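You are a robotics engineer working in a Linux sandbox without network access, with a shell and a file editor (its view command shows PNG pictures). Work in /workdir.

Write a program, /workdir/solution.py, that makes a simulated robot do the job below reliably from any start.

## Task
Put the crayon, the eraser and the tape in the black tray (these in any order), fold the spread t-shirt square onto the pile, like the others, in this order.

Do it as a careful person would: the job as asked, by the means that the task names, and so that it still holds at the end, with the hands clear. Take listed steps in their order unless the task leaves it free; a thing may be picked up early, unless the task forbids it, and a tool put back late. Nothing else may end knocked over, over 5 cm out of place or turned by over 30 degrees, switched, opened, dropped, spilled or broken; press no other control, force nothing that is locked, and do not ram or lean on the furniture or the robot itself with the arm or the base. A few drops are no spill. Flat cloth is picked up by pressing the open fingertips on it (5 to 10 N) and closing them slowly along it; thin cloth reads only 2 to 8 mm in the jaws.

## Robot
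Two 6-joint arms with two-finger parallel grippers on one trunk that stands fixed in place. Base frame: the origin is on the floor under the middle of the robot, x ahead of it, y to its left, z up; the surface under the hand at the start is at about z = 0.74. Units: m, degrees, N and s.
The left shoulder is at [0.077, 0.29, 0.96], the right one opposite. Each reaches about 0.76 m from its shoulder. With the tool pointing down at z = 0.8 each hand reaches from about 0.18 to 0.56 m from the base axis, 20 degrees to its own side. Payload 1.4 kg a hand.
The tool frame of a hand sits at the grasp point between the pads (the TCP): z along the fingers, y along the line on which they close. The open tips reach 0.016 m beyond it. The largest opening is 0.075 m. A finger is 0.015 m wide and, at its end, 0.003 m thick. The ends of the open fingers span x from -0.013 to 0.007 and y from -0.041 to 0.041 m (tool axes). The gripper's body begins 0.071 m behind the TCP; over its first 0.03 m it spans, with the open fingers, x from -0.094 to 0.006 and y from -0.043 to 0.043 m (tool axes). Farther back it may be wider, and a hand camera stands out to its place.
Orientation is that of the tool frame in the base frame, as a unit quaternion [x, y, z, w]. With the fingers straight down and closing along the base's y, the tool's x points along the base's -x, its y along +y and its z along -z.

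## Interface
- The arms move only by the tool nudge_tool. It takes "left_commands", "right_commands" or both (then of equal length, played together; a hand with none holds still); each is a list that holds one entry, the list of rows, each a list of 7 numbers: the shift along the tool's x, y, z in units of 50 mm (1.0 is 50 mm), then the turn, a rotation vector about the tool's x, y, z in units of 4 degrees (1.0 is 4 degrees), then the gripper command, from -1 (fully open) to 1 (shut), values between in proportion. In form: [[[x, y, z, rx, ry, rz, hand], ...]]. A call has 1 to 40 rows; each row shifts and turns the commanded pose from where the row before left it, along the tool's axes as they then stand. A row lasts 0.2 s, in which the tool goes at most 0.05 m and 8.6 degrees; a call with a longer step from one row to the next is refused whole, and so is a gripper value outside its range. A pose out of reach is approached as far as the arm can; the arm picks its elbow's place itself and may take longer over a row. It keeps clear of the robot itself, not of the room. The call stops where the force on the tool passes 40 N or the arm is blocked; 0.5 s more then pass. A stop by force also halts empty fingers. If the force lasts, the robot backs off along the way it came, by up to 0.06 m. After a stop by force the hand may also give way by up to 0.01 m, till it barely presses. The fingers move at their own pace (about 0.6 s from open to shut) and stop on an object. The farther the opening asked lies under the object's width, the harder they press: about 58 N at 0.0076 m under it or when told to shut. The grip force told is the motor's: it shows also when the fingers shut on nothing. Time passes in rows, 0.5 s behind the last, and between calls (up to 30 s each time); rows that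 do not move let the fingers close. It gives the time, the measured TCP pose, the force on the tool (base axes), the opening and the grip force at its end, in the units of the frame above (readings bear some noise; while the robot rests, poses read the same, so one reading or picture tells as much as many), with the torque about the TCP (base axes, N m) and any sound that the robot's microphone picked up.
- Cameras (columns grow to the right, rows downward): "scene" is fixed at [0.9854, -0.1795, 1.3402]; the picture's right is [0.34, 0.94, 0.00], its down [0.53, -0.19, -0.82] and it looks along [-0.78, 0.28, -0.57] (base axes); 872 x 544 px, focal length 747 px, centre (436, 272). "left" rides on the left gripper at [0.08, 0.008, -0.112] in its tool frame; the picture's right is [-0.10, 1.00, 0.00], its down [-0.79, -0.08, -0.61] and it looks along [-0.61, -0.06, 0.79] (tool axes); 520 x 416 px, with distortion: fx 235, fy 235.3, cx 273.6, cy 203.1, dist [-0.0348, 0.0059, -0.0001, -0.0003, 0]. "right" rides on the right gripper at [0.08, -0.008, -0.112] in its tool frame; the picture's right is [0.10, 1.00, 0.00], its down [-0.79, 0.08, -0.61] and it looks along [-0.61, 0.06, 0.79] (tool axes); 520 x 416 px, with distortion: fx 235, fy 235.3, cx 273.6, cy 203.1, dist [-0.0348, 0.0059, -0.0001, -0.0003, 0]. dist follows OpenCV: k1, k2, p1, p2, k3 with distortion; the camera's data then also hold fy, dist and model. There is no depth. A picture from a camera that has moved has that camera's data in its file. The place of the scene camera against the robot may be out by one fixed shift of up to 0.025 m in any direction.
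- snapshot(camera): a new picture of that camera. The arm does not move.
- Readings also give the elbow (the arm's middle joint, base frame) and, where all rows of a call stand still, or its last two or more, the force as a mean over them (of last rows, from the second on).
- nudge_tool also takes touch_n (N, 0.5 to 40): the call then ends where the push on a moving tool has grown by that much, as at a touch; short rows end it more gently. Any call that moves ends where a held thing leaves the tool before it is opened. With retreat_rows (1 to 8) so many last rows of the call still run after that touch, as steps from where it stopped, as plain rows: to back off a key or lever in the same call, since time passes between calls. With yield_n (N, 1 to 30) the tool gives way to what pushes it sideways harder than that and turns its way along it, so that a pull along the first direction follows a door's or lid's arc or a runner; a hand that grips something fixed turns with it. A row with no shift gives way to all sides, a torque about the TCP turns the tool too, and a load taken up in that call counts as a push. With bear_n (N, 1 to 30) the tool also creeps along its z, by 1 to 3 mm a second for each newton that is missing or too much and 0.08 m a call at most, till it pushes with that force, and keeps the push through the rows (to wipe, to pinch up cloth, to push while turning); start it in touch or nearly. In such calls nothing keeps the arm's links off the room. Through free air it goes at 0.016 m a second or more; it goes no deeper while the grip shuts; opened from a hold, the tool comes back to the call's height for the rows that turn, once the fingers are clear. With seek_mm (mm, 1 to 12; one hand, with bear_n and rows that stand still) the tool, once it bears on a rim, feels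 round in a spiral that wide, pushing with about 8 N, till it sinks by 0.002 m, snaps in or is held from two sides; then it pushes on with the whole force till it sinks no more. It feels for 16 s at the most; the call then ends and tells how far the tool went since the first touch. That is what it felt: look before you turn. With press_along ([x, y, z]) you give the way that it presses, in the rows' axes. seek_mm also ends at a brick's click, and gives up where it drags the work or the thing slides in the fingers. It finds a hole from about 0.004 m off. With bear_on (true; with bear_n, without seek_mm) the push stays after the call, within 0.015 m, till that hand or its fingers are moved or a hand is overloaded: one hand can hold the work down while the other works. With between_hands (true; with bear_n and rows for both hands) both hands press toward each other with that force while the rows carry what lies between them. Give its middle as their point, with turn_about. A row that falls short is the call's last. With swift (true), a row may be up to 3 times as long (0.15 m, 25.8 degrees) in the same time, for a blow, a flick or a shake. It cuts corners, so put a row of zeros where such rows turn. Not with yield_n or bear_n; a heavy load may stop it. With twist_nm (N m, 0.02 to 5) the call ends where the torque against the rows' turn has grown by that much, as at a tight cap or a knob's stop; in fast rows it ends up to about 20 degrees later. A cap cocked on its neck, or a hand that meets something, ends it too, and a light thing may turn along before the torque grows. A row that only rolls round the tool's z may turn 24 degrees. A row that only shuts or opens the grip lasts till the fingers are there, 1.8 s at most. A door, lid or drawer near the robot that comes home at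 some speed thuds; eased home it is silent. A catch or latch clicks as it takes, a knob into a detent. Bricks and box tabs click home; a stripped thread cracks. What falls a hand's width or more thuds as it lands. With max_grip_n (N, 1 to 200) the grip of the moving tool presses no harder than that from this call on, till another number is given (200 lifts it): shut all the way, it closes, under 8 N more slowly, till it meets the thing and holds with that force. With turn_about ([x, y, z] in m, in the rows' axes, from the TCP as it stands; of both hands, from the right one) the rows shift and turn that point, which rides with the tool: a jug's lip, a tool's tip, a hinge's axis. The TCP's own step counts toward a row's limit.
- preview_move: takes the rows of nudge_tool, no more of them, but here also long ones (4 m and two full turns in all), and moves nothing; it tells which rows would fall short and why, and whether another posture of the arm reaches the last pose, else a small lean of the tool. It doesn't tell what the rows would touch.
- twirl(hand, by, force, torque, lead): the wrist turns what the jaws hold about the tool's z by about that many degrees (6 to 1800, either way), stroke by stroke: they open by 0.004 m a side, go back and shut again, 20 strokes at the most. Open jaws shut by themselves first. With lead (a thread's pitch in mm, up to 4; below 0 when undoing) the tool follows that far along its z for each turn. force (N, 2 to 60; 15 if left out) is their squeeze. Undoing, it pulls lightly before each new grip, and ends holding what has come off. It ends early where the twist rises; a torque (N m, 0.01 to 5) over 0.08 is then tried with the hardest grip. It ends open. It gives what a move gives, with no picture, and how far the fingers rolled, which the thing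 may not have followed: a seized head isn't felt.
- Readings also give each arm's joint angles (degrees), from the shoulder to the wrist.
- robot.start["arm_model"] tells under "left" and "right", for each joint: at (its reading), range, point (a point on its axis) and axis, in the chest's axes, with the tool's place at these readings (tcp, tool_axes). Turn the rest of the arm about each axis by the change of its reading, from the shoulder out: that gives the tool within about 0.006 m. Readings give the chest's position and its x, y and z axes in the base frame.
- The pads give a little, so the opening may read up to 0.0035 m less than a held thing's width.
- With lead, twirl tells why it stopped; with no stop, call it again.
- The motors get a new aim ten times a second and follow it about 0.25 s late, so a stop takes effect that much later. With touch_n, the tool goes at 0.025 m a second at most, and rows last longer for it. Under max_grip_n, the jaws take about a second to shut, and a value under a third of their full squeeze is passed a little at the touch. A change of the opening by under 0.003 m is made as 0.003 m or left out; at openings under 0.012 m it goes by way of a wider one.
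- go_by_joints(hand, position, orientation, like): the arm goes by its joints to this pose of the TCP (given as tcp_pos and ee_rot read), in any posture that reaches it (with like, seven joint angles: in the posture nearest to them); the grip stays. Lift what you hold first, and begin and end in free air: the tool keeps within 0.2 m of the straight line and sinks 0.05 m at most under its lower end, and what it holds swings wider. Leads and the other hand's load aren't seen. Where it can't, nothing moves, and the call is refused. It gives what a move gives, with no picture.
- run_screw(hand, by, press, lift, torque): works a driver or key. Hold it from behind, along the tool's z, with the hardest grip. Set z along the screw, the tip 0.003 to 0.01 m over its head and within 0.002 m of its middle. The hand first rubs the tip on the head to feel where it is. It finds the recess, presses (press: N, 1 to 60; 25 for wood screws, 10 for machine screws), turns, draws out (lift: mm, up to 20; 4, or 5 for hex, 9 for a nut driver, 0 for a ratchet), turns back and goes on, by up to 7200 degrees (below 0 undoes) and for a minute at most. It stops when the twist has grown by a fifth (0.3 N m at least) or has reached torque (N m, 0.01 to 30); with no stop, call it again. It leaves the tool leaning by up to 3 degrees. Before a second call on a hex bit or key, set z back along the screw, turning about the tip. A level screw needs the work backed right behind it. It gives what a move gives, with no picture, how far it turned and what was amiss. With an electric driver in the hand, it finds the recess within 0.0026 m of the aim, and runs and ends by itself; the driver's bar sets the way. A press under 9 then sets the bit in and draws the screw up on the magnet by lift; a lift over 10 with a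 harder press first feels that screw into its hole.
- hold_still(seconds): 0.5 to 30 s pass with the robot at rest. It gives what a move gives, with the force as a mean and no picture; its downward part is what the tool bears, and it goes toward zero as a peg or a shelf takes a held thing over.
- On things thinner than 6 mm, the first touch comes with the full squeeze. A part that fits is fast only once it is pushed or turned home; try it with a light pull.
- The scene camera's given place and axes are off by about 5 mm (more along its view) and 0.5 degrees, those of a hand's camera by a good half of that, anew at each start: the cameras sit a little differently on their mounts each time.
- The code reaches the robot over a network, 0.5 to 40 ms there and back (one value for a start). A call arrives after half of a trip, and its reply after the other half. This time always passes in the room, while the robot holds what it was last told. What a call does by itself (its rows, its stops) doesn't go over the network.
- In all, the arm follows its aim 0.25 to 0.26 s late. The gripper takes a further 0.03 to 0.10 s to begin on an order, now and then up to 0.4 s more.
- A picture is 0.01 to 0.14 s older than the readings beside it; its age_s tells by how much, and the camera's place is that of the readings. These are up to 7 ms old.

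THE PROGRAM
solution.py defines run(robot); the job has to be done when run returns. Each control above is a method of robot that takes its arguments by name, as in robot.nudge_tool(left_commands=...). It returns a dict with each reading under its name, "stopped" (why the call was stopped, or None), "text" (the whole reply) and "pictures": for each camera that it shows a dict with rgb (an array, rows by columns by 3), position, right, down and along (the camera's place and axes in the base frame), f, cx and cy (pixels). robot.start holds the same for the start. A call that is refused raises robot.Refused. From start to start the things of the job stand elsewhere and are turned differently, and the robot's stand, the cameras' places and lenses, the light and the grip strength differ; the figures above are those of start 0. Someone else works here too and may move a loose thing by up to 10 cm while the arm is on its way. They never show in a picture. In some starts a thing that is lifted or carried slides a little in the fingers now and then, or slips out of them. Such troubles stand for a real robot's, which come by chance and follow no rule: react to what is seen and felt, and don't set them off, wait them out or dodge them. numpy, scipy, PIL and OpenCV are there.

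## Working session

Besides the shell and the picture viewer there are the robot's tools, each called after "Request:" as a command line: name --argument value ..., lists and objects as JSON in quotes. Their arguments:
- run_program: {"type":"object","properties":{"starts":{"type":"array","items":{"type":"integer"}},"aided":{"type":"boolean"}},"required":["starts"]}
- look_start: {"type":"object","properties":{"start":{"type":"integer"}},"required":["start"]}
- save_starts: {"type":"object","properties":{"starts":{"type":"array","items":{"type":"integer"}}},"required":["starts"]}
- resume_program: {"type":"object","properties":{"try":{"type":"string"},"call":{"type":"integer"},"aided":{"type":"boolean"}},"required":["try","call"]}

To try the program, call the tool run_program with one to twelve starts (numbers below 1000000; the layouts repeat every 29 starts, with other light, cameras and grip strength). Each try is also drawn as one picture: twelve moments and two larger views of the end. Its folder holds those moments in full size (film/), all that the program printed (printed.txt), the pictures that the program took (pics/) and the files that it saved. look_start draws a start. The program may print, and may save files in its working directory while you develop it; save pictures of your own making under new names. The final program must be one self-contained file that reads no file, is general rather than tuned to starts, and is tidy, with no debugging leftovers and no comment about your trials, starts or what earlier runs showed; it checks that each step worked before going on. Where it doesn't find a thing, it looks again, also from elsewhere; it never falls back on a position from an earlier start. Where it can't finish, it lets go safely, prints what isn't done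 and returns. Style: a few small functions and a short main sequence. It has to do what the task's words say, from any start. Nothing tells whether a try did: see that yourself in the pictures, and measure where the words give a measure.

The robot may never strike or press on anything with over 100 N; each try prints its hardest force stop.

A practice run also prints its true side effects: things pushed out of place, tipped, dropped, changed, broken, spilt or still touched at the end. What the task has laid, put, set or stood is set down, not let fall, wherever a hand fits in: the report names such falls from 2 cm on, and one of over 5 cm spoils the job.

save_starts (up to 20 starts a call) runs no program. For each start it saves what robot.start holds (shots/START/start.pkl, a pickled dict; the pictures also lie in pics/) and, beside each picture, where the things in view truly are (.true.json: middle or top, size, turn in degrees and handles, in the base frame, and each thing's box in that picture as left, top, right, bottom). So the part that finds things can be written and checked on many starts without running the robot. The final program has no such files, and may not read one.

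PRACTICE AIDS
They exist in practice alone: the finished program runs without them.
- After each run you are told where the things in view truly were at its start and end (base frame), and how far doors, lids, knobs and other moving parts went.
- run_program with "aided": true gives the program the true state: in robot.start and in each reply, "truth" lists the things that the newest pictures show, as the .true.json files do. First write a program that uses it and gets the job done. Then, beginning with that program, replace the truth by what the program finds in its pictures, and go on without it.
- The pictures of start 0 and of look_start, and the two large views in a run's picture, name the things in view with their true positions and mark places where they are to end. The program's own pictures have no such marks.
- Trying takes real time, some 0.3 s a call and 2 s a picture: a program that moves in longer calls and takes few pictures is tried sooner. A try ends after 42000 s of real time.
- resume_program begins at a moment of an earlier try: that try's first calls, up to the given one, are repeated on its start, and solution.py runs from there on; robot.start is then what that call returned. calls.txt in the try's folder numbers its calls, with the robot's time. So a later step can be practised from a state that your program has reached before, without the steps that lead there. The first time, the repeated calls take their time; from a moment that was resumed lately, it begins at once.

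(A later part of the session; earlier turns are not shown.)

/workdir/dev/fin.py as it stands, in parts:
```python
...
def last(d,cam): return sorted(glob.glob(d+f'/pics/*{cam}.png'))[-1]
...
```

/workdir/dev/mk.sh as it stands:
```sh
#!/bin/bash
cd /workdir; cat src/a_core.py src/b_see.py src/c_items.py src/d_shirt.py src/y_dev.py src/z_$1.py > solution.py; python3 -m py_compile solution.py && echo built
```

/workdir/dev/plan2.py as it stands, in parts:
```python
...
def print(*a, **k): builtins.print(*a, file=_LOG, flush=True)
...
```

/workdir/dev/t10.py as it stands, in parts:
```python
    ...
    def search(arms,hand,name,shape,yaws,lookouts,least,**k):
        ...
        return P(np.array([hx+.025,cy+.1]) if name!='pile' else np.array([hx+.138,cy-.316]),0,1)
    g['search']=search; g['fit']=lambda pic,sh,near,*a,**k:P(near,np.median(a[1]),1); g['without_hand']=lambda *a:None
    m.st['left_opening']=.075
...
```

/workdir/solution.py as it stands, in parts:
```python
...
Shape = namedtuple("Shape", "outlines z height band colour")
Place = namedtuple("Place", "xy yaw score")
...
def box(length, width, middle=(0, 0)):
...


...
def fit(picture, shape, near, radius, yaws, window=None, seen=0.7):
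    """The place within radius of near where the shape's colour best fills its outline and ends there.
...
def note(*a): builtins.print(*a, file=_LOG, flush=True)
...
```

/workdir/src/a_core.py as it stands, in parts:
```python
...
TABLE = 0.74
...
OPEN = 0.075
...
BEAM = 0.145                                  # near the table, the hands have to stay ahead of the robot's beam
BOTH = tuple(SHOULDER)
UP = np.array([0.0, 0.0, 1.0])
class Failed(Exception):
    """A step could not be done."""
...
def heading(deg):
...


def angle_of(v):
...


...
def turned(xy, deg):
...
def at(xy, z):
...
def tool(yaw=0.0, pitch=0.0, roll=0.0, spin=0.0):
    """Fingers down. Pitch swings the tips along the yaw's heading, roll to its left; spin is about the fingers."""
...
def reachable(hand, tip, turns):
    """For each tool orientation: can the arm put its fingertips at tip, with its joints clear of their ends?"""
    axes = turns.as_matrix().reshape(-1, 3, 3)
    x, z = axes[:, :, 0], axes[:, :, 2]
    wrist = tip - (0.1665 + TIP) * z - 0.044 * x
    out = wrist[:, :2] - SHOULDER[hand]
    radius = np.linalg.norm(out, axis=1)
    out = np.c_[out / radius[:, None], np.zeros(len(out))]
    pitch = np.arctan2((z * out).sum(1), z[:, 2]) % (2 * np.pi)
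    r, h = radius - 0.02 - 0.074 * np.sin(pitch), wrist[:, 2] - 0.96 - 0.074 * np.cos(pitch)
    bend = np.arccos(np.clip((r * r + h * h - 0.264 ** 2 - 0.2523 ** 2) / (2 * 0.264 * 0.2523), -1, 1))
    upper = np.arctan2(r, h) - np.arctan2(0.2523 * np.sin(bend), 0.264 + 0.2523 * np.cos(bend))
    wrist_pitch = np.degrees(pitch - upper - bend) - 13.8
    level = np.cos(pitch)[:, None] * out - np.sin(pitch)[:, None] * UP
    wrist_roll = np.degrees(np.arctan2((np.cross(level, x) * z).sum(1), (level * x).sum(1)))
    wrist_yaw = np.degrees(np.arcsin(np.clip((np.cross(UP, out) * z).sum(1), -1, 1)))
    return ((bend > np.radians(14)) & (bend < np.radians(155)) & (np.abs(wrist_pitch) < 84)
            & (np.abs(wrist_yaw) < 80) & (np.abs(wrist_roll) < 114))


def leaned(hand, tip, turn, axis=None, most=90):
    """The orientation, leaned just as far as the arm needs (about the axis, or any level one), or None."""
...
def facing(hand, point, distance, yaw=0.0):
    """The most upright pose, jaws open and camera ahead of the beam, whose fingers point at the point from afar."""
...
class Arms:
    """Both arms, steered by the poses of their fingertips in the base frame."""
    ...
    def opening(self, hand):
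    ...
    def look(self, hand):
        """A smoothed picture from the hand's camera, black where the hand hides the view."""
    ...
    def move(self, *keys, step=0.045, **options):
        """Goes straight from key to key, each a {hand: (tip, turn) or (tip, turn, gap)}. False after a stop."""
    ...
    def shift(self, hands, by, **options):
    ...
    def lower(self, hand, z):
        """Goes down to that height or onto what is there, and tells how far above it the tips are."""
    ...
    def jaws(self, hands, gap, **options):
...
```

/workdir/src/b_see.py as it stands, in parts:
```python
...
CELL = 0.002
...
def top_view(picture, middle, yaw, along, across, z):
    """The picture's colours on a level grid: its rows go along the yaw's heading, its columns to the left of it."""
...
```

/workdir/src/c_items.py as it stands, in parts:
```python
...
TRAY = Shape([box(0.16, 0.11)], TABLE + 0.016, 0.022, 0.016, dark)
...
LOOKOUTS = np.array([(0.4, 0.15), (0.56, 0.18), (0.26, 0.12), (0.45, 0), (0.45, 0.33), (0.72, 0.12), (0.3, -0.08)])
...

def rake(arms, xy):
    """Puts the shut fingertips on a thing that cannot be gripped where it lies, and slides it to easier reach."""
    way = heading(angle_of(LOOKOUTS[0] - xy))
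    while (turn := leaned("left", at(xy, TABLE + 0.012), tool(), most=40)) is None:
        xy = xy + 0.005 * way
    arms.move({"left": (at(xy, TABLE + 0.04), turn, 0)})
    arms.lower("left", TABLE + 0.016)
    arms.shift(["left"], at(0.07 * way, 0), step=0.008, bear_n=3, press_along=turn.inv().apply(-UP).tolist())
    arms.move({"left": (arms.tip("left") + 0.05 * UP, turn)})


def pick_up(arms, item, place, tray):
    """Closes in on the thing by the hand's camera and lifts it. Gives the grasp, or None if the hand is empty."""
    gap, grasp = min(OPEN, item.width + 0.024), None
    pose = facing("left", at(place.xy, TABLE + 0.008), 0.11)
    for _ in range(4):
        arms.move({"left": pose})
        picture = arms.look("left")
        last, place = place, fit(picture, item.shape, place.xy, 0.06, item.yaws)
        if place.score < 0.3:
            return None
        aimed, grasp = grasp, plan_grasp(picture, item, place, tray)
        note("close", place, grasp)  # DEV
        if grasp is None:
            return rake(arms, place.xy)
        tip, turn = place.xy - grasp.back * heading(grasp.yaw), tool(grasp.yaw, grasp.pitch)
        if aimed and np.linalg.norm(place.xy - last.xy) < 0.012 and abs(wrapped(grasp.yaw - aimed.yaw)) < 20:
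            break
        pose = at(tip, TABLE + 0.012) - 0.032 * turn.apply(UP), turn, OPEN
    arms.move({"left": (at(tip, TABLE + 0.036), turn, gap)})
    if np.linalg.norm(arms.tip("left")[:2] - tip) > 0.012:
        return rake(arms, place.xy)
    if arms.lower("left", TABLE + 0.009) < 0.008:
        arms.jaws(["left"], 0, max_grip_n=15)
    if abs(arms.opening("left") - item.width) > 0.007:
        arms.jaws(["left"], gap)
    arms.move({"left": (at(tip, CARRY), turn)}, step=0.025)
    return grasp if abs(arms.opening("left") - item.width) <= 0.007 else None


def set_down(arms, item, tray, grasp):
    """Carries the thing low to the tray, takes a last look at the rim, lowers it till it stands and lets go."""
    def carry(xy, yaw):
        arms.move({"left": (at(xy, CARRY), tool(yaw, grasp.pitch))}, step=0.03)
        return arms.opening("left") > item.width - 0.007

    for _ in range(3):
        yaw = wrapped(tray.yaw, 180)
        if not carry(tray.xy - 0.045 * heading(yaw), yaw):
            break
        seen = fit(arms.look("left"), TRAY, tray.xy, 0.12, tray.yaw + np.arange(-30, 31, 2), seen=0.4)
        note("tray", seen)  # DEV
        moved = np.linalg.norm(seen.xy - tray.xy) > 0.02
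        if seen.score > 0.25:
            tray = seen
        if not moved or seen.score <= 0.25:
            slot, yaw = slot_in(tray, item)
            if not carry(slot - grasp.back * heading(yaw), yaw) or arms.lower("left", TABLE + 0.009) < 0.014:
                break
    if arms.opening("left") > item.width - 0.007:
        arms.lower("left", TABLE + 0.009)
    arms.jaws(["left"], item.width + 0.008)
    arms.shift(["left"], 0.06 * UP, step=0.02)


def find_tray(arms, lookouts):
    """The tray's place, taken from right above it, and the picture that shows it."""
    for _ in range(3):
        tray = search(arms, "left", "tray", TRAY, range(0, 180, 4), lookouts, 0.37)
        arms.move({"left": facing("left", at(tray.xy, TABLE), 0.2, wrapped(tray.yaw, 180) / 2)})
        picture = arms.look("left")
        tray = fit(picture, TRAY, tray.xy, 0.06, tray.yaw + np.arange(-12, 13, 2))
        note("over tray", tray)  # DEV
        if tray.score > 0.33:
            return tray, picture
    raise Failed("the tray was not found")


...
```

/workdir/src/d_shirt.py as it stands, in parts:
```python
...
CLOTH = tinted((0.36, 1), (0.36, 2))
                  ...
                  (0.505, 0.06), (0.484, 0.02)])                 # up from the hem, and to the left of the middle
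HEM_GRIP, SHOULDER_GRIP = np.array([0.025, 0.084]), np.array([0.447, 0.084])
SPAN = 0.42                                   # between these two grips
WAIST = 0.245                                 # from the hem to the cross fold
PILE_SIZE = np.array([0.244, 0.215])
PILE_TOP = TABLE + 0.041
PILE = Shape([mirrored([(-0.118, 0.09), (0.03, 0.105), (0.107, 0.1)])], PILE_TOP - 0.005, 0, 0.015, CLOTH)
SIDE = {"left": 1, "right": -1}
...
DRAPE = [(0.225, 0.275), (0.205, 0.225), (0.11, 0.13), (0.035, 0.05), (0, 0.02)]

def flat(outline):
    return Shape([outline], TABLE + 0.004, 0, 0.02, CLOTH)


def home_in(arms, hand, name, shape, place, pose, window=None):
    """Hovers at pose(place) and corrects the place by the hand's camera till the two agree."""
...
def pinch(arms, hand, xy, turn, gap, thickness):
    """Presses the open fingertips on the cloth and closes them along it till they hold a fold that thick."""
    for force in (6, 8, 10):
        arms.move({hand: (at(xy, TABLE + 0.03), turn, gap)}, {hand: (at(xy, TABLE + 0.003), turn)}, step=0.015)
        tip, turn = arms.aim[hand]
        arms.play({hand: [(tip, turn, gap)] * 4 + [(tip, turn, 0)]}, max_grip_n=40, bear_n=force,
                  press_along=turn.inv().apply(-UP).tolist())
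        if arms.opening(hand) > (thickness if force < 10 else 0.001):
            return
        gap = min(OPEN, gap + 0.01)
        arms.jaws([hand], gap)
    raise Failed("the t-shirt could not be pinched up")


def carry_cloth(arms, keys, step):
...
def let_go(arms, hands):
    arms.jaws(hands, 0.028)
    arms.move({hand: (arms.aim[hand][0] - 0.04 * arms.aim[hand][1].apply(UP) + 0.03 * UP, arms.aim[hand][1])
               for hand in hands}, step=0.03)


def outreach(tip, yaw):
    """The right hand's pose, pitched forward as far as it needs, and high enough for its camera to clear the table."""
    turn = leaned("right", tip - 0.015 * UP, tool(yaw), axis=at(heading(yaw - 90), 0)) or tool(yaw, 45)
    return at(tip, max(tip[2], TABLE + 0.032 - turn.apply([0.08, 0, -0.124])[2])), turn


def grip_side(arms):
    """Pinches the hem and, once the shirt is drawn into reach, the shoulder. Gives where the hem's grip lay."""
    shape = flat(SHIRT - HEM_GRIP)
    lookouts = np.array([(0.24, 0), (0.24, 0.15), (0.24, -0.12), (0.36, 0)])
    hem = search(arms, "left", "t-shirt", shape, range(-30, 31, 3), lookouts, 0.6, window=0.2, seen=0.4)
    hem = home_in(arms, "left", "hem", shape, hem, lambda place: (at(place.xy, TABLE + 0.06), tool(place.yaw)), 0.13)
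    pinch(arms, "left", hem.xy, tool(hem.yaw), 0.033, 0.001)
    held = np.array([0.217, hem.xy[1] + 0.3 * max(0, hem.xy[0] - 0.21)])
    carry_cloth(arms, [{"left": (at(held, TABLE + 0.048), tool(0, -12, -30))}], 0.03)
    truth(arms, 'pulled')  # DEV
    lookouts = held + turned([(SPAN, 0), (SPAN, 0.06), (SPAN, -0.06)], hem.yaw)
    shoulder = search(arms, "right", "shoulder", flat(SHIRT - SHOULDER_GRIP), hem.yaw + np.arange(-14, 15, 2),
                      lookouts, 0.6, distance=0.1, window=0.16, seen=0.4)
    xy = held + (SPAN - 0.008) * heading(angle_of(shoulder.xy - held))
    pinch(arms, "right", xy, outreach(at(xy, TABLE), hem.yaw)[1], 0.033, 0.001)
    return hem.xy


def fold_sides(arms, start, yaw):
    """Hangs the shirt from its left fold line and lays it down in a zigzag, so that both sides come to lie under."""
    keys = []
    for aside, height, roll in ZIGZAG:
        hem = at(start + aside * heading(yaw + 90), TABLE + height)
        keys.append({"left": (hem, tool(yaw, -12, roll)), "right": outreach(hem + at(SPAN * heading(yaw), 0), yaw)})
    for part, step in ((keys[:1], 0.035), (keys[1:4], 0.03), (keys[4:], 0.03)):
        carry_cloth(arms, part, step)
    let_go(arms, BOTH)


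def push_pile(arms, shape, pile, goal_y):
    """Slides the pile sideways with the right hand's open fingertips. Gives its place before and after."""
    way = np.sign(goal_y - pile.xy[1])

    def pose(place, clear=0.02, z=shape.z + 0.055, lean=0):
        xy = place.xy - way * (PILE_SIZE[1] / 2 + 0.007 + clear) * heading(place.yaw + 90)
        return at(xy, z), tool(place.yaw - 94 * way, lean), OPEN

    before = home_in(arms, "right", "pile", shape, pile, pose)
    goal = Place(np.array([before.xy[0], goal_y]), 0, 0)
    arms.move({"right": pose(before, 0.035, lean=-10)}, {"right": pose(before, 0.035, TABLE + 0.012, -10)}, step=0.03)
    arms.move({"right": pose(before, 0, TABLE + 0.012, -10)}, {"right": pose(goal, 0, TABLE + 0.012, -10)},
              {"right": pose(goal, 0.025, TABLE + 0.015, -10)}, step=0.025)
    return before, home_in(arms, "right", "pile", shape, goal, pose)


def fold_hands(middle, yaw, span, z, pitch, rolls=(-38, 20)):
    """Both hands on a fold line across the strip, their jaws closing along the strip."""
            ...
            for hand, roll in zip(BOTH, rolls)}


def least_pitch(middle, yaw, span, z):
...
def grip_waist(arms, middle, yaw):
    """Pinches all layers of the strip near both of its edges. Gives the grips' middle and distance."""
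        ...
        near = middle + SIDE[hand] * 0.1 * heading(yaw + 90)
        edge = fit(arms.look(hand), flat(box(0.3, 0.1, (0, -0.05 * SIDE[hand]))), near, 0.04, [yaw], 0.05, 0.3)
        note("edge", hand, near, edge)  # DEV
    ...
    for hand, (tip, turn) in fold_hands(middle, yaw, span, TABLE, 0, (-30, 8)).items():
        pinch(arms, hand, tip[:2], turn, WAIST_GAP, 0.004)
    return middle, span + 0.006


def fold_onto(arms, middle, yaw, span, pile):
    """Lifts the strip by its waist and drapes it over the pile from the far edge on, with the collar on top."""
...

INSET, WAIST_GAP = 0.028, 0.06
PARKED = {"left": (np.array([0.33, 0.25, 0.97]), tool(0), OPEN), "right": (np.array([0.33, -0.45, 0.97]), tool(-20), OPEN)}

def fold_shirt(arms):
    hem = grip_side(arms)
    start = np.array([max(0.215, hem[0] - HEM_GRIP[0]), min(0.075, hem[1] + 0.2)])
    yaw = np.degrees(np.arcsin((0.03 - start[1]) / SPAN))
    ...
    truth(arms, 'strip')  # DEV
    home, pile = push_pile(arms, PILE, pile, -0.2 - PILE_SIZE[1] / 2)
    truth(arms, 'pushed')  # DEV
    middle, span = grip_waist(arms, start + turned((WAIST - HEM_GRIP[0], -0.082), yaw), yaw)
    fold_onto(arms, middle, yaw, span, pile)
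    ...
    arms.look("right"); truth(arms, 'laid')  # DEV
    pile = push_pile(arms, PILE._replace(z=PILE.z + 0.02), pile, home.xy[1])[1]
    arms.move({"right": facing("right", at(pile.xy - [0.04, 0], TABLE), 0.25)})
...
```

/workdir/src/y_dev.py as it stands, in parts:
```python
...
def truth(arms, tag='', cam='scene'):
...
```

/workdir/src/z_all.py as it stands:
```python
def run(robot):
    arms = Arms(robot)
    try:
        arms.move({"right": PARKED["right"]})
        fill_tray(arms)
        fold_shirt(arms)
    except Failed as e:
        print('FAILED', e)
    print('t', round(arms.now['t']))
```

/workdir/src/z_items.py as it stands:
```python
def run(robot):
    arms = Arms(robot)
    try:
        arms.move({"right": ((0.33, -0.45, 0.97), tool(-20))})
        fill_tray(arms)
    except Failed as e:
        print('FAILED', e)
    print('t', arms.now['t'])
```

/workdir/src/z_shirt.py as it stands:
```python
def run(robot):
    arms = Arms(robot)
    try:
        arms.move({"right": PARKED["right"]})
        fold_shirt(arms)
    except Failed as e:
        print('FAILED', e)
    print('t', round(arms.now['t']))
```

```bash
cd /workdir; grep -l -i -E "left the tool|slid|thud" runs/01[2-7]*/log.txt; grep -h -i -E "left the tool|slid|thud" runs/01[2-7]*/log.txt | cut -c1-200 | sort | uniq -c; for s in 1 3 7 9 14 19 20 22 26 28; do echo -n "$s: "; grep -c "^over tray" runs/017_start$s/log.txt | tr '\n' ' '; grep "^close" runs/017_start$s/log.txt | sed -E 's/.*array\(\[ *([-0-9.]+) *, *([-0-9.]+) *\]\).*/\1,\2/' | tr '\n' ' '; echo; done
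```

```text
1: 5 0.426,0.128 0.43,0.128 0.322,0.208 0.328,0.212 0.192,0.068 0.246,0.078 0.252,0.076 
3: 5 0.522,0.222 0.524,0.222 0.284,0.266 0.38,0.244 0.382,0.244 0.444,0.248 0.446,0.25 
7: 4 0.414,-0. 0.414,-0.008 0.306,0.16 0.302,0.156 0.294,0.048 0.294,0.038 
9: 4 0.482,0.01 0.476,0.008 0.348,0.102 0.344,0.102 0.406,0.004 0.402,-0.002 
14: 4 0.496,0.16 0.498,0.156 0.436,0.164 0.436,0.164 0.434,0.16 0.324,0.198 0.324,0.2 
19: 4 0.48,0.176 0.482,0.176 0.412,0.15 0.416,0.15 0.324,0.162 0.33,0.162 
20: 4 0.258,0.25 0.256,0.25 0.346,0.13 0.342,0.132 0.274,0.14 0.27,0.14 
22: 4 0.496,-0.056 0.494,-0.058 0.458,0.018 0.452,0.014 0.346,0.008 0.344,0.006 
26: 4 0.442,0.172 0.44,0.17 0.378,0.214 0.374,0.214 0.28,0.184 0.278,0.186 
28: 4 0.532,0.05 0.534,0.05 0.462,0.042 0.462,0.044 0.346,0.052 0.342,0.05 
```

```bash
cd /workdir; cp -r src src_017; python3 - <<'E'
def sub(f,pairs):
    s=open(f).read()
    for a,b in pairs:
        assert s.count(a)==1,(f,a,s.count(a))
        s=s.replace(a,b)
    open(f,'w').write(s)
sub('src/a_core.py',[("bend > np.radians(14)","bend > np.radians(22)")])
sub('src/c_items.py',[
('''def rake(arms, xy):
    """Puts the shut fingertips on a thing that cannot be gripped where it lies, and slides it to easier reach."""
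    way = heading(angle_of(LOOKOUTS[0] - xy))
    while (turn := leaned("left", at(xy, TABLE + 0.012), tool(), most=40)) is None:
        xy = xy + 0.005 * way
''','''def rake(arms, xy, tray):
    """Puts the shut fingertips on a thing that cannot be gripped where it lies, and slides it to easier reach."""
    way = heading(angle_of(LOOKOUTS[0] - xy))
    camera_aside = 60 * np.sign(tray.xy[1] - xy[1]) * (xy[0] > tray.xy[0])
    while (turn := leaned("left", at(xy, TABLE + 0.012), tool(camera_aside), most=38)) is None:
        xy = xy + 0.005 * way
'''),
("        if grasp is None:\n            return rake(arms, place.xy)","        if grasp is None:\n            return rake(arms, place.xy, tray)"),
("> 0.012:\n        return rake(arms, place.xy)","> 0.012:\n        return rake(arms, place.xy, tray)"),
('''        seen = fit(arms.look("left"), TRAY, tray.xy, 0.12, tray.yaw + np.arange(-30, 31, 2), seen=0.4)
        note("tray", seen)  # DEV
        moved = np.linalg.norm(seen.xy - tray.xy) > 0.02
        if seen.score > 0.25:
            tray = seen
        if not moved or seen.score <= 0.25:
''','''        picture, last = arms.look("left"), tray
        fits = (fit(picture, TRAY, tray.xy, 0.12, tray.yaw + np.arange(-turn, turn + 1, 2), seen=0.4) for turn in (4, 30))
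        tray = next((place for place in fits if place.score > 0.55), last)
        note("tray", tray)  # DEV
        if np.linalg.norm(tray.xy - last.xy) < 0.02:
'''),
("lookouts, 0.37)","lookouts, 0.58)"),
("tray.xy, 0.06, tray.yaw + np.arange(-12, 13, 2))","tray.xy, 0.06, range(0, 180, 2))"),
("if tray.score > 0.33:","if tray.score > 0.58:"),
])
sub('src/d_shirt.py',[
("np.array([0.025, 0.084]), np.array([0.447, 0.084])","np.array([0.025, 0.097]), np.array([0.447, 0.097])"),
("WAIST = 0.245                                 # from the hem to the cross fold\n",
 "WAIST = 0.243                                 # from the hem to the cross fold\nINSET = 0.02                                  # from the strip's edges to the grips on that fold\n"),
("INSET, WAIST_GAP = 0.028, 0.06\n",""),
("turn, WAIST_GAP, 0.004)","turn, 0.06, 0.004)"),
('''def flat(outline):
    return Shape([outline], TABLE + 0.004, 0, 0.02, CLOTH)''','''def flat(outline, height=0.004):
    return Shape([outline], TABLE + height, 0, 0.02, CLOTH)'''),
("flat(box(0.3, 0.1, (0, -0.05 * SIDE[hand])))","flat(box(0.3, 0.1, (0, -0.05 * SIDE[hand])), 0.012)"),
('''    """Presses the open fingertips on the cloth and closes them along it till they hold a fold that thick."""''',
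 '''    """Presses the open fingertips on the cloth and closes them along it till they hold a fold that thick.

    Gives by how much the arm's readings overstate the fingertips' height.
    """'''),
('''        if arms.opening(hand) > (thickness if force < 10 else 0.001):
            return
''','''        if (thickness if force < 10 else 0.001) < arms.opening(hand) < 0.016:
            return arms.tip(hand)[2] - (TABLE + 0.007)
'''),
('''    hem = home_in(arms, "left", "hem", shape, hem, lambda place: (at(place.xy, TABLE + 0.06), tool(place.yaw)), 0.13)
    pinch(arms, "left", hem.xy, tool(hem.yaw), 0.033, 0.001)
''','''    hem = home_in(arms, "left", "hem", shape, hem,
                  lambda place: (np.maximum(at(place.xy, TABLE + 0.06), (BEAM + 0.11, -1, 0)), tool(place.yaw)), 0.13)
    offsets = {"left": pinch(arms, "left", hem.xy, tool(hem.yaw), 0.033, 0.001)}
'''),
('''    pinch(arms, "right", xy, outreach(at(xy, TABLE), hem.yaw)[1], 0.033, 0.001)
    return hem.xy
''','''    offsets["right"] = pinch(arms, "right", xy, outreach(at(xy, TABLE), hem.yaw)[1], 0.033, 0.001)
    note("offsets", offsets)  # DEV
    return hem.xy, offsets
'''),
('''def fold_sides(arms, start, yaw):''','''def fold_sides(arms, start, yaw, offsets):'''),
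('''        hem = at(start + aside * heading(yaw + 90), TABLE + height)
        keys.append({"left": (hem, tool(yaw, -12, roll)), "right": outreach(hem + at(SPAN * heading(yaw), 0), yaw)})
''','''        hem, rise = start + aside * heading(yaw + 90), min(1, height / 0.15)
        left = at(hem, TABLE + height + offsets["left"] - 0.012 * rise)
        right = at(hem + SPAN * heading(yaw), TABLE + height + offsets["right"] * (1 + 0.7 * rise))
        keys.append({"left": (left, tool(yaw, -12, roll)), "right": outreach(right, yaw)})
'''),
("    hem = grip_side(arms)\n","    hem, offsets = grip_side(arms)\n"),
("    fold_sides(arms, start, yaw)\n","    fold_sides(arms, start, yaw, offsets)\n"),
("-0.082), yaw), yaw)","-0.085), yaw), yaw)"),
])
s=open('src/d_shirt.py').read()
a=s.index("def push_pile"); b=s.index("def fold_hands")
s=s[:a]+'''def push_pile(arms, shape, pile, goal_y, clear, lean):
    """Slides the pile sideways with the right hand's open fingertips. Gives its place before and after."""
    way, places = np.sign(goal_y - pile.xy[1]), [pile]

    def pose(place, clear=0.02, z=shape.z + 0.055):
        xy = place.xy - way * (PILE_SIZE[1] / 2 + 0.007 + clear) * heading(place.yaw + 90)
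        return at(xy, z), tool(place.yaw - 94 * way, lean), OPEN

    for attempt in range(4):
        pile = home_in(arms, "right", "pile", shape, pile, pose)
        places.append(pile)
        if way * (goal_y - pile.xy[1]) < 0.025:
            return places[1], pile
        arms.move({"right": pose(pile, clear + 0.006 * attempt)})
        arms.shift(["right"], (TABLE + 0.05 - arms.tip("right")[2]) * UP, step=0.02)
        z = TABLE - 0.005 + arms.lower("right", TABLE - 0.005) + 0.011
        if z < TABLE + 0.034:
            goal = Place(np.array([pile.xy[0], goal_y]), 0, 0)
            arms.move({"right": pose(pile, clear - 0.005, z)}, {"right": pose(pile, 0, z)},
                      {"right": pose(goal, -0.012, z)}, step=0.02)
            pile = goal._replace(xy=arms.tip("right")[:2] + [0, way * (PILE_SIZE[1] / 2)])
        tip, turn = arms.aim["right"][0] - [0, way * 0.02 * (z < TABLE + 0.034), 0], arms.aim["right"][1]
        arms.move({"right": (tip, turn)}, {"right": (at(tip, shape.z + 0.055), turn)}, step=0.03)
    raise Failed("the pile could not be slid")


'''+s[b:]
s=s.replace("push_pile(arms, PILE, pile, -0.2 - PILE_SIZE[1] / 2)","push_pile(arms, PILE, pile, -0.2 - PILE_SIZE[1] / 2, 0.022, 4)")
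s=s.replace("pile, home.xy[1])[1]","pile, home.xy[1], 0.04, -4)[1]")
open('src/d_shirt.py','w').write(s)
E
dev/mk.sh shirt; python3 - <<'E'
import numpy as np
g={}; exec(open('/workdir/solution.py').read(),g)
for k,v in g.items(): globals()[k]=v
for hx in (.194,.244,.294):
  for py in (-.30,-.315,-.33):
    pile=np.array([hx+.138,py]); end=pile-[.115,0]; end[0]=max(end[0],BEAM+.08)
    p=least_pitch(end+[DRAPE[0][0],0],0,.15,PILE_TOP+DRAPE[0][1]); print(hx,py,p,end=' | ')
  print()
for xy in ((.628,.035),(.628,-.17),(.715,.03),(.715,-.145)):
    t,R=outreach(at(xy,TABLE),0); print(xy,t,np.degrees(np.arccos(-R.apply(UP)[2])))
for side in (60,-60):
  for xy in ((.748,.142),(.716,.148),(.68,.14)):
    R=leaned("left", at(xy, TABLE + 0.012), tool(side), most=38); print(side,xy,None if R is None else (round(np.degrees(np.arccos(-R.apply(UP)[2]))),'cam',(at(xy,.752)+R.apply([.08,0,-.124])).round(3),'rail',[round(.752+R.apply([x,y,-.083])[2],3) for y in (-.075,.075) for x in (-.06,.006)]))
E
```

```text
built
0.194 -0.3 48 | 0.194 -0.315 52 | 0.194 -0.33 58 | 
0.244 -0.3 56 | 0.244 -0.315 60 | 0.244 -0.33 64 | 
0.294 -0.3 66 | 0.294 -0.315 70 | 0.294 -0.33 78 | 
(0.628, 0.035) [0.628  0.035  0.7485] 48.0
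(0.628, -0.17) [ 0.628 -0.17   0.74 ] 23.00000000000001
(0.715, 0.03) [0.715  0.03   0.7409] 45.00000000000001
(0.715, -0.145) [ 0.715  -0.145   0.7434] 45.99999999999999
60 (0.748, 0.142) None
60 (0.716, 0.148) (39, 'cam', array([0.605, 0.094, 0.833]), 'rail', [0.873, 0.86, 0.784, 0.771])
60 (0.68, 0.14) (30, 'cam', array([0.583, 0.075, 0.842]), 'rail', [0.871, 0.856, 0.803, 0.789])
-60 (0.748, 0.142) None
-60 (0.716, 0.148) (43, 'cam', array([0.617, 0.248, 0.797]), 'rail', [0.82, 0.782, 0.875, 0.837])
-60 (0.68, 0.14) (34, 'cam', array([0.585, 0.23 , 0.82 ]), 'rail', [0.82, 0.791, 0.873, 0.845])
```

```bash
cd /workdir; python3 - <<'E'
import numpy as np
for b in (14,17,20,24):
  g={}; exec(open('/workdir/solution.py').read().replace('radians(22)','radians(%d)'%b),g)
  for k,v in list(g.items()): globals()[k]=v
  out=[]
  for xy in ((.628,.045),(.615,.045),(.628,-.01),(.628,-.17),(.715,.03),(.70,.03),(.66,.03)):
    R=leaned("right", at(xy,TABLE+(0 if xy[0]<.65 else .02)), tool(0), axis=at(heading(-90), 0)); out.append(None if R is None else round(np.degrees(np.arccos(-R.apply(UP)[2]))))
  print(b,out)
E
```

```text
14 [48, 44, 38, 22, 74, 66, 53]
17 [48, 45, 38, 23, 76, 67, 54]
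20 [49, 46, 39, 23, 79, 69, 54]
24 [50, 47, 40, 24, None, 71, 56]
```

```bash
cd /workdir; python3 - <<'E'
import numpy as np
g={}; exec(open('/workdir/solution.py').read(),g)
for k,v in list(g.items()): globals()[k]=v
for yaw in (0,8,12,18,25):
  out=[]
  for xy in ((.628,.05),(.628,-.01),(.628,-.17),(.715,.03),(.694,.03),(.694,.012),(.645,.03)):
    R=leaned("right", at(xy,TABLE+(0 if xy[0]<.63 else .02)), tool(yaw), axis=at(heading(yaw-90), 0)); out.append(None if R is None else round(np.degrees(np.arccos(-R.apply(UP)[2]))))
  print(yaw,out)
E
```

```text
0 [51, 40, 24, None, 67, 62, 51]
8 [47, 38, 23, 71, 62, 58, 48]
12 [46, 37, 23, 68, 60, 57, 47]
18 [45, 36, 23, 66, 59, 56, 46]
25 [44, 36, 23, 65, 58, 55, 45]
```

```bash
cd /workdir; python3 - <<'E'
def sub(f,pairs):
    s=open(f).read()
    for a,b in pairs:
        assert s.count(a)==1,(f,a,s.count(a))
        s=s.replace(a,b)
    open(f,'w').write(s)
sub('src/c_items.py',[("camera_aside = 60 *","camera_aside = 45 *")])
s=open('src/d_shirt.py').read()
a=s.index("def outreach"); b=s.index("def grip_side")
s=s[:a]+'''def outreach(tip, yaw):
    """The right hand's pose, pitched forward as far as it needs, and high enough for its camera to clear the table."""
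    for pitch in range(20, 72):
        turn = tool(yaw + 14, pitch)
        tip = at(tip, max(tip[2], TABLE + 0.032 - turn.apply([0.08, 0, -0.124])[2]))
        if reachable("right", tip - 0.005 * UP, turn)[0]:
            break
    return tip, turn


'''+s[b:]
a=s.index("def push_pile"); b=s.index("def fold_hands")
s=s[:a]+'''def push_pile(arms, shape, pile, goal_y, clear, lean):
    """Slides the pile sideways with the right hand's fingertips just off the table. Gives its place before and after."""
    way, places = np.sign(goal_y - pile.xy[1]), []

    def behind(place, gap=clear, z=shape.z + 0.055):
        xy = place.xy - way * (PILE_SIZE[1] / 2 + 0.007 + gap) * heading(place.yaw + 90)
        return at(xy, z), tool(place.yaw - 94 * way, lean), OPEN

    for gap in clear + np.array([0, 0.005, 0.01, 0.015]):
        pile = home_in(arms, "right", "pile", shape, pile, behind)
        places.append(pile)
        if way * (goal_y - pile.xy[1]) < 0.025:
            return places[0], pile
        arms.move({"right": behind(pile, gap)}, {"right": behind(pile, gap, TABLE + 0.045)}, step=0.02)
        arms.lower("right", TABLE - 0.005)
        z, goal = arms.tip("right")[2] + 0.011, Place(np.array([pile.xy[0], goal_y]), 0, 0)
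        if z < TABLE + 0.034:
            stroke = behind(pile, gap, z), behind(pile, 0, z), behind(goal, -0.012, z), behind(goal, 0.015, z)
            arms.move(*({"right": pose} for pose in stroke), step=0.02)
            pile = goal._replace(xy=arms.tip("right")[:2] + [0, way * (PILE_SIZE[1] / 2 + 0.022)])
        arms.shift(["right"], 0.07 * UP)
    raise Failed("the pile could not be slid")


'''+s[b:]
open('src/d_shirt.py','w').write(s)
sub('src/d_shirt.py',[
('''    held = np.array([0.217, hem.xy[1] + 0.3 * max(0, hem.xy[0] - 0.21)])
    carry_cloth(arms, [{"left": (at(held, TABLE + 0.048), tool(0, -12, -30))}], 0.03)
''','''    drawn = np.array([0.208, hem.xy[1] + 0.3 * max(0, hem.xy[0] - 0.21), TABLE + 0.048])
    carry_cloth(arms, [{"left": (drawn, tool(0, -12, -22))}], 0.03)
    held = arms.tip("left")[:2]
'''),
("max(0.215, hem[0] - HEM_GRIP[0])","max(0.215, hem[0] - 0.04)"),
])
E
dev/mk.sh shirt; python3 dev/t10.py; tail -42 log.txt | cut -c1-110
```

```text
built
t 86
14 40
t 84
24 40
t 88
9 40
t 88
12 40
home in pile Place(xy=array([ 0.382, -0.586]), yaw=0, score=1) Place(xy=array([ 0.382, -0.586]), yaw=0.0, scor
 t=38.7 r n=4 tip=[ 0.382  -0.7225  0.785 ] err=[ 0. -0.  0.] F=[-0.9, -0.7, 0.4] op=0.075 gf=0.2 w=0 
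 t=40.4 r n=6 tip=[ 0.382  -0.7225  0.735 ] err=[ 0. -0.  0.] F=[-0.9, -0.7, 0.4] op=0.075 gf=0.2 w=0 touch_n
 t=44.9 r n=20 tip=[ 0.382 -0.437  0.746] err=[ 0. -0.  0.] F=[-0.9, -0.7, 0.4] op=0.075 gf=0.2 w=0 
 t=45.8 r n=2 tip=[ 0.382 -0.437  0.816] err=[ 0. -0.  0.] F=[-0.9, -0.7, 0.4] op=0.075 gf=0.2 w=0 
 t=46.5 r n=1 tip=[ 0.382 -0.444  0.831] err=[ 0. -0.  0.] F=[-0.9, -0.7, 0.4] op=0.075 gf=0.2 w=0 
home in pile Place(xy=array([ 0.382 , -0.3075]), yaw=0, score=0) Place(xy=array([ 0.382 , -0.3075]), yaw=0.0, 
   TRUTH pushed shirt {'corners': [[0.651, -0.261, 0.751], [0.671, -0.064, 0.748], [0.222, 0.023, 0.748], [0.1
 t=50.3 l n=14 tip=[0.447  0.0175 0.8   ] err=[ 0. -0.  0.] F=[-1.2, 0.2, -0.4] op=0.075 gf=0.0 w=0 
 t=50.3 r n=14 tip=[ 0.447  -0.1275  0.8   ] err=[ 0. -0.  0.] F=[-0.9, -0.7, 0.4] op=0.075 gf=0.2 w=0 
edge left [0.447 0.045] Place(xy=array([0.447, 0.045]), yaw=0.0, score=1)
edge right [ 0.447 -0.155] Place(xy=array([ 0.447, -0.155]), yaw=0.0, score=1)
 t=52.8 l n=5 tip=[0.447 0.025 0.743] err=[ 0. -0.  0.] F=[-1.2, 0.2, -0.4] op=0.06 gf=0.0 w=0 
 t=54.3 l n=5 tip=[0.447 0.025 0.743] err=[ 0. -0.  0.] F=[-1.2, 0.2, -0.4] op=0.003 gf=0.0 w=0 max_grip_n,bea
 t=55.8 r n=5 tip=[ 0.447 -0.135  0.743] err=[ 0. -0.  0.] F=[-0.9, -0.7, 0.4] op=0.06 gf=0.2 w=0 
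 t=57.3 r n=5 tip=[ 0.447 -0.135  0.743] err=[ 0. -0.  0.] F=[-0.9, -0.7, 0.4] op=0.003 gf=0.2 w=0 max_grip_n,
 t=59.8 l n=10 tip=[0.447 0.028 1.056] err=[-0.  0.  0.] F=[-1.2, 0.2, -0.4] op=0.003 gf=0.0 w=0 
 t=59.8 r n=10 tip=[ 0.447 -0.138  1.056] err=[ 0. -0.  0.] F=[-0.9, -0.7, 0.4] op=0.003 gf=0.2 w=0 
   TRUTH drape shirt {'corners': [[0.651, -0.261, 0.751], [0.671, -0.064, 0.748], [0.222, 0.023, 0.748], [0.18
 t=62.1 l n=9 tip=[ 0.492  -0.2245  1.056 ] err=[-0. -0.  0.] F=[-1.2, 0.2, -0.4] op=0.003 gf=0.0 w=0 
 t=62.1 r n=9 tip=[ 0.492  -0.3905  1.056 ] err=[ 0. -0.  0.] F=[-0.9, -0.7, 0.4] op=0.003 gf=0.2 w=0 
   TRUTH drape shirt {'corners': [[0.651, -0.261, 0.751], [0.671, -0.064, 0.748], [0.222, 0.023, 0.748], [0.18
 t=65.8 l n=16 tip=[ 0.267  -0.2245  0.801 ] err=[-0. -0.  0.] F=[-1.2, 0.2, -0.4] op=0.003 gf=0.0 w=0 
 t=65.8 r n=16 tip=[ 0.267  -0.3905  0.801 ] err=[ 0. -0.  0.] F=[-0.9, -0.7, 0.4] op=0.003 gf=0.2 w=0 
   TRUTH drape shirt {'corners': [[0.651, -0.261, 0.751], [0.671, -0.064, 0.748], [0.222, 0.023, 0.748], [0.18
 t=66.5 l n=1 tip=[ 0.267  -0.2245  0.801 ] err=[-0. -0.  0.] F=[-1.2, 0.2, -0.4] op=0.028001249999999995 gf=0
 t=66.5 r n=1 tip=[ 0.267  -0.3905  0.801 ] err=[ 0. -0.  0.] F=[-0.9, -0.7, 0.4] op=0.028001249999999995 gf=0
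 t=67.6 l n=3 tip=[ 0.2539 -0.1999  0.8597] err=[-0.  0.  0.] F=[-1.2, 0.2, -0.4] op=0.028001249999999995 gf=0
 t=67.6 r n=3 tip=[ 0.2514 -0.4042  0.8652] err=[ 0. -0.  0.] F=[-0.9, -0.7, 0.4] op=0.028001249999999995 gf=0
 t=70.7 l n=13 tip=[0.229 0.03  0.95 ] err=[0. 0. 0.] F=[-1.2, 0.2, -0.4] op=0.075 gf=0.0 w=0 
 t=70.7 r n=13 tip=[ 0.342  -0.3075  0.99  ] err=[ 0. -0.  0.] F=[-0.9, -0.7, 0.4] op=0.075 gf=0.2 w=0 
   TRUTH laid shirt {'corners': [[0.651, -0.261, 0.751], [0.671, -0.064, 0.748], [0.222, 0.023, 0.748], [0.182
 t=74.1 r n=12 tip=[ 0.382 -0.153  0.851] err=[ 0. -0.  0.] F=[-0.9, -0.7, 0.4] op=0.075 gf=0.2 w=0 
home in pile Place(xy=array([ 0.382 , -0.3075]), yaw=0.0, score=1) Place(xy=array([ 0.382 , -0.3075]), yaw=0.0
 t=76.1 r n=5 tip=[ 0.382 -0.153  0.785] err=[ 0. -0.  0.] F=[-0.9, -0.7, 0.4] op=0.075 gf=0.2 w=0 
 t=77.8 r n=6 tip=[ 0.382 -0.153  0.735] err=[ 0. -0.  0.] F=[-0.9, -0.7, 0.4] op=0.075 gf=0.2 w=0 touch_n
 t=82.5 r n=21 tip=[ 0.382  -0.4565  0.746 ] err=[ 0. -0.  0.] F=[-0.9, -0.7, 0.4] op=0.075 gf=0.2 w=0 
 t=83.4 r n=2 tip=[ 0.382  -0.4565  0.816 ] err=[ 0. -0.  0.] F=[-0.9, -0.7, 0.4] op=0.075 gf=0.2 w=0 
 t=84.1 r n=1 tip=[ 0.382  -0.4315  0.851 ] err=[ 0. -0.  0.] F=[-0.9, -0.7, 0.4] op=0.075 gf=0.2 w=0 
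home in pile Place(xy=array([ 0.382, -0.586]), yaw=0, score=0) Place(xy=array([ 0.382, -0.586]), yaw=0.0, scor
 t=87.5 r n=12 tip=[ 0.3029 -0.586   0.9869] err=[-0. -0.  0.] F=[-0.9, -0.7, 0.4] op=0.075 gf=0.2 w=0 
   TRUTH end shirt {'corners': [[0.651, -0.261, 0.751], [0.671, -0.064, 0.748], [0.222, 0.023, 0.748], [0.182,
```

```bash
cd /workdir; python3 - <<'E'
s=open('src/d_shirt.py').read()
a=s.index("PARKED = {")
s=s[:a]+'''def is_neat(arms, pile):
    """Looks down on the pile: is all the cloth there one rectangle of the pile's size?"""
    arms.move({"right": facing("right", at(pile.xy - [0.04, 0], TABLE), 0.25)})
    axis = np.arange(-0.2, 0.2, CELL)
    rgb = top_view(arms.look("right"), pile.xy, pile.yaw, axis, axis, PILE_TOP + 0.012)
    outlines = cv2.findContours(CLOTH(rgb).astype("u1"), cv2.RETR_EXTERNAL, cv2.CHAIN_APPROX_SIMPLE)[0]
    if not outlines:
        return False
    cloth = max(outlines, key=cv2.contourArea)
    size = np.ptp(cloth[:, 0], axis=0)[::-1] * CELL
    note("neat", size, cv2.contourArea(cloth) * CELL ** 2 / size.prod(), cloth[:, 0].min(0)[::-1] * CELL - 0.2)  # DEV
    return np.abs(size - PILE_SIZE).max() < 0.035 and cv2.contourArea(cloth) * CELL ** 2 > 0.75 * size.prod()


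def fold_shirt(arms):
    """Folds the sides under, slides the pile into both arms' reach, folds the shirt onto it and slides it back."""
    hem, offsets = grip_side(arms)
    start = np.array([max(0.215, hem[0] - 0.04), min(0.075, hem[1] + 0.2)])
    yaw = np.degrees(np.arcsin((0.03 - start[1]) / SPAN))
    fold_sides(arms, start, yaw, offsets)
    arms.move({"left": (at(start, 0.95), tool(), OPEN)})
    lookouts = hem + np.array([(0.06, -0.41), (0.1, -0.5), (0.1, -0.3)])
    pile = search(arms, "right", "pile", PILE, range(-30, 31, 3), lookouts, 0.5, seen=0.5)
    truth(arms, 'strip')  # DEV
    home, pile = push_pile(arms, PILE, pile, -0.2 - PILE_SIZE[1] / 2, 0.022, 4)
    truth(arms, 'pushed')  # DEV
    middle, span = grip_waist(arms, start + turned((WAIST - HEM_GRIP[0], -0.085), yaw), yaw)
    fold_onto(arms, middle, yaw, span, pile)
    arms.move({"left": (at(start, 0.95), tool(), OPEN)})
    is_neat(arms, pile); truth(arms, 'laid')  # DEV
    pile = push_pile(arms, PILE._replace(z=PILE.z + 0.02), pile, home.xy[1], 0.04, -4)[1]
    if not is_neat(arms, pile):
        raise Failed("it lies on the pile, but not square")
'''
s=s.replace('''    arms.jaws(hands, 0.028)
''','''    arms.jaws(hands, min(OPEN, 0.025 + max(arms.opening(hand) for hand in hands)))
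''')
open('src/d_shirt.py','w').write(s)
open('src/z_all.py','w').write('''# ---------------------------------------------------------------- the job

PARKED = {"left": (np.array([0.33, 0.25, 0.97]), tool(), OPEN), "right": (np.array([0.33, -0.45, 0.97]), tool(-20), OPEN)}


def clear_hands(arms):
    """Lowers what the hands still hold, lets go of it and draws them up and back."""
    holding = [hand for hand in BOTH if arms.gap[hand] < arms.opening(hand) - 0.001]
    if holding:
        arms.move({hand: (at(arms.tip(hand), TABLE + 0.012), arms.aim[hand][1]) for hand in holding},
                  step=0.02, touch_n=12)
        let_go(arms, holding)
    arms.move({hand: (at(arms.tip(hand), PARKED[hand][0][2]), arms.aim[hand][1]) for hand in BOTH}, PARKED)


def run(robot):
    arms = Arms(robot)
    steps = [(fill_tray, "putting the crayon, the eraser and the tape in the tray"),
             (fold_shirt, "folding the t-shirt neatly onto the pile")]
    try:
        arms.move({"right": PARKED["right"]})
        while steps:
            steps[0][0](arms)
            steps.pop(0)
    except (Failed, robot.Refused) as trouble:
        print(f"Not done: {'; '.join(words for _, words in steps)} ({trouble})")
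    clear_hands(arms)
    truth(arms, 'end')  # DEV
''')
s=open('src/z_all.py').read()
open('src/z_shirt.py','w').write(s.replace('''[(fill_tray, "putting the crayon, the eraser and the tape in the tray"),\n''','[\n'))
open('src/z_items.py','w').write(s.replace('''(fold_shirt, "folding the t-shirt neatly onto the pile")]''',']'))
E
sed -i "s/g\['without_hand'\]=lambda \*a:None/g['without_hand']=lambda *a:None; g['is_neat']=lambda *a:True/" dev/t10.py; dev/mk.sh shirt; python3 dev/t10.py; dev/mk.sh all
```

```text
built
14 41
24 41
9 40
12 41
built
```

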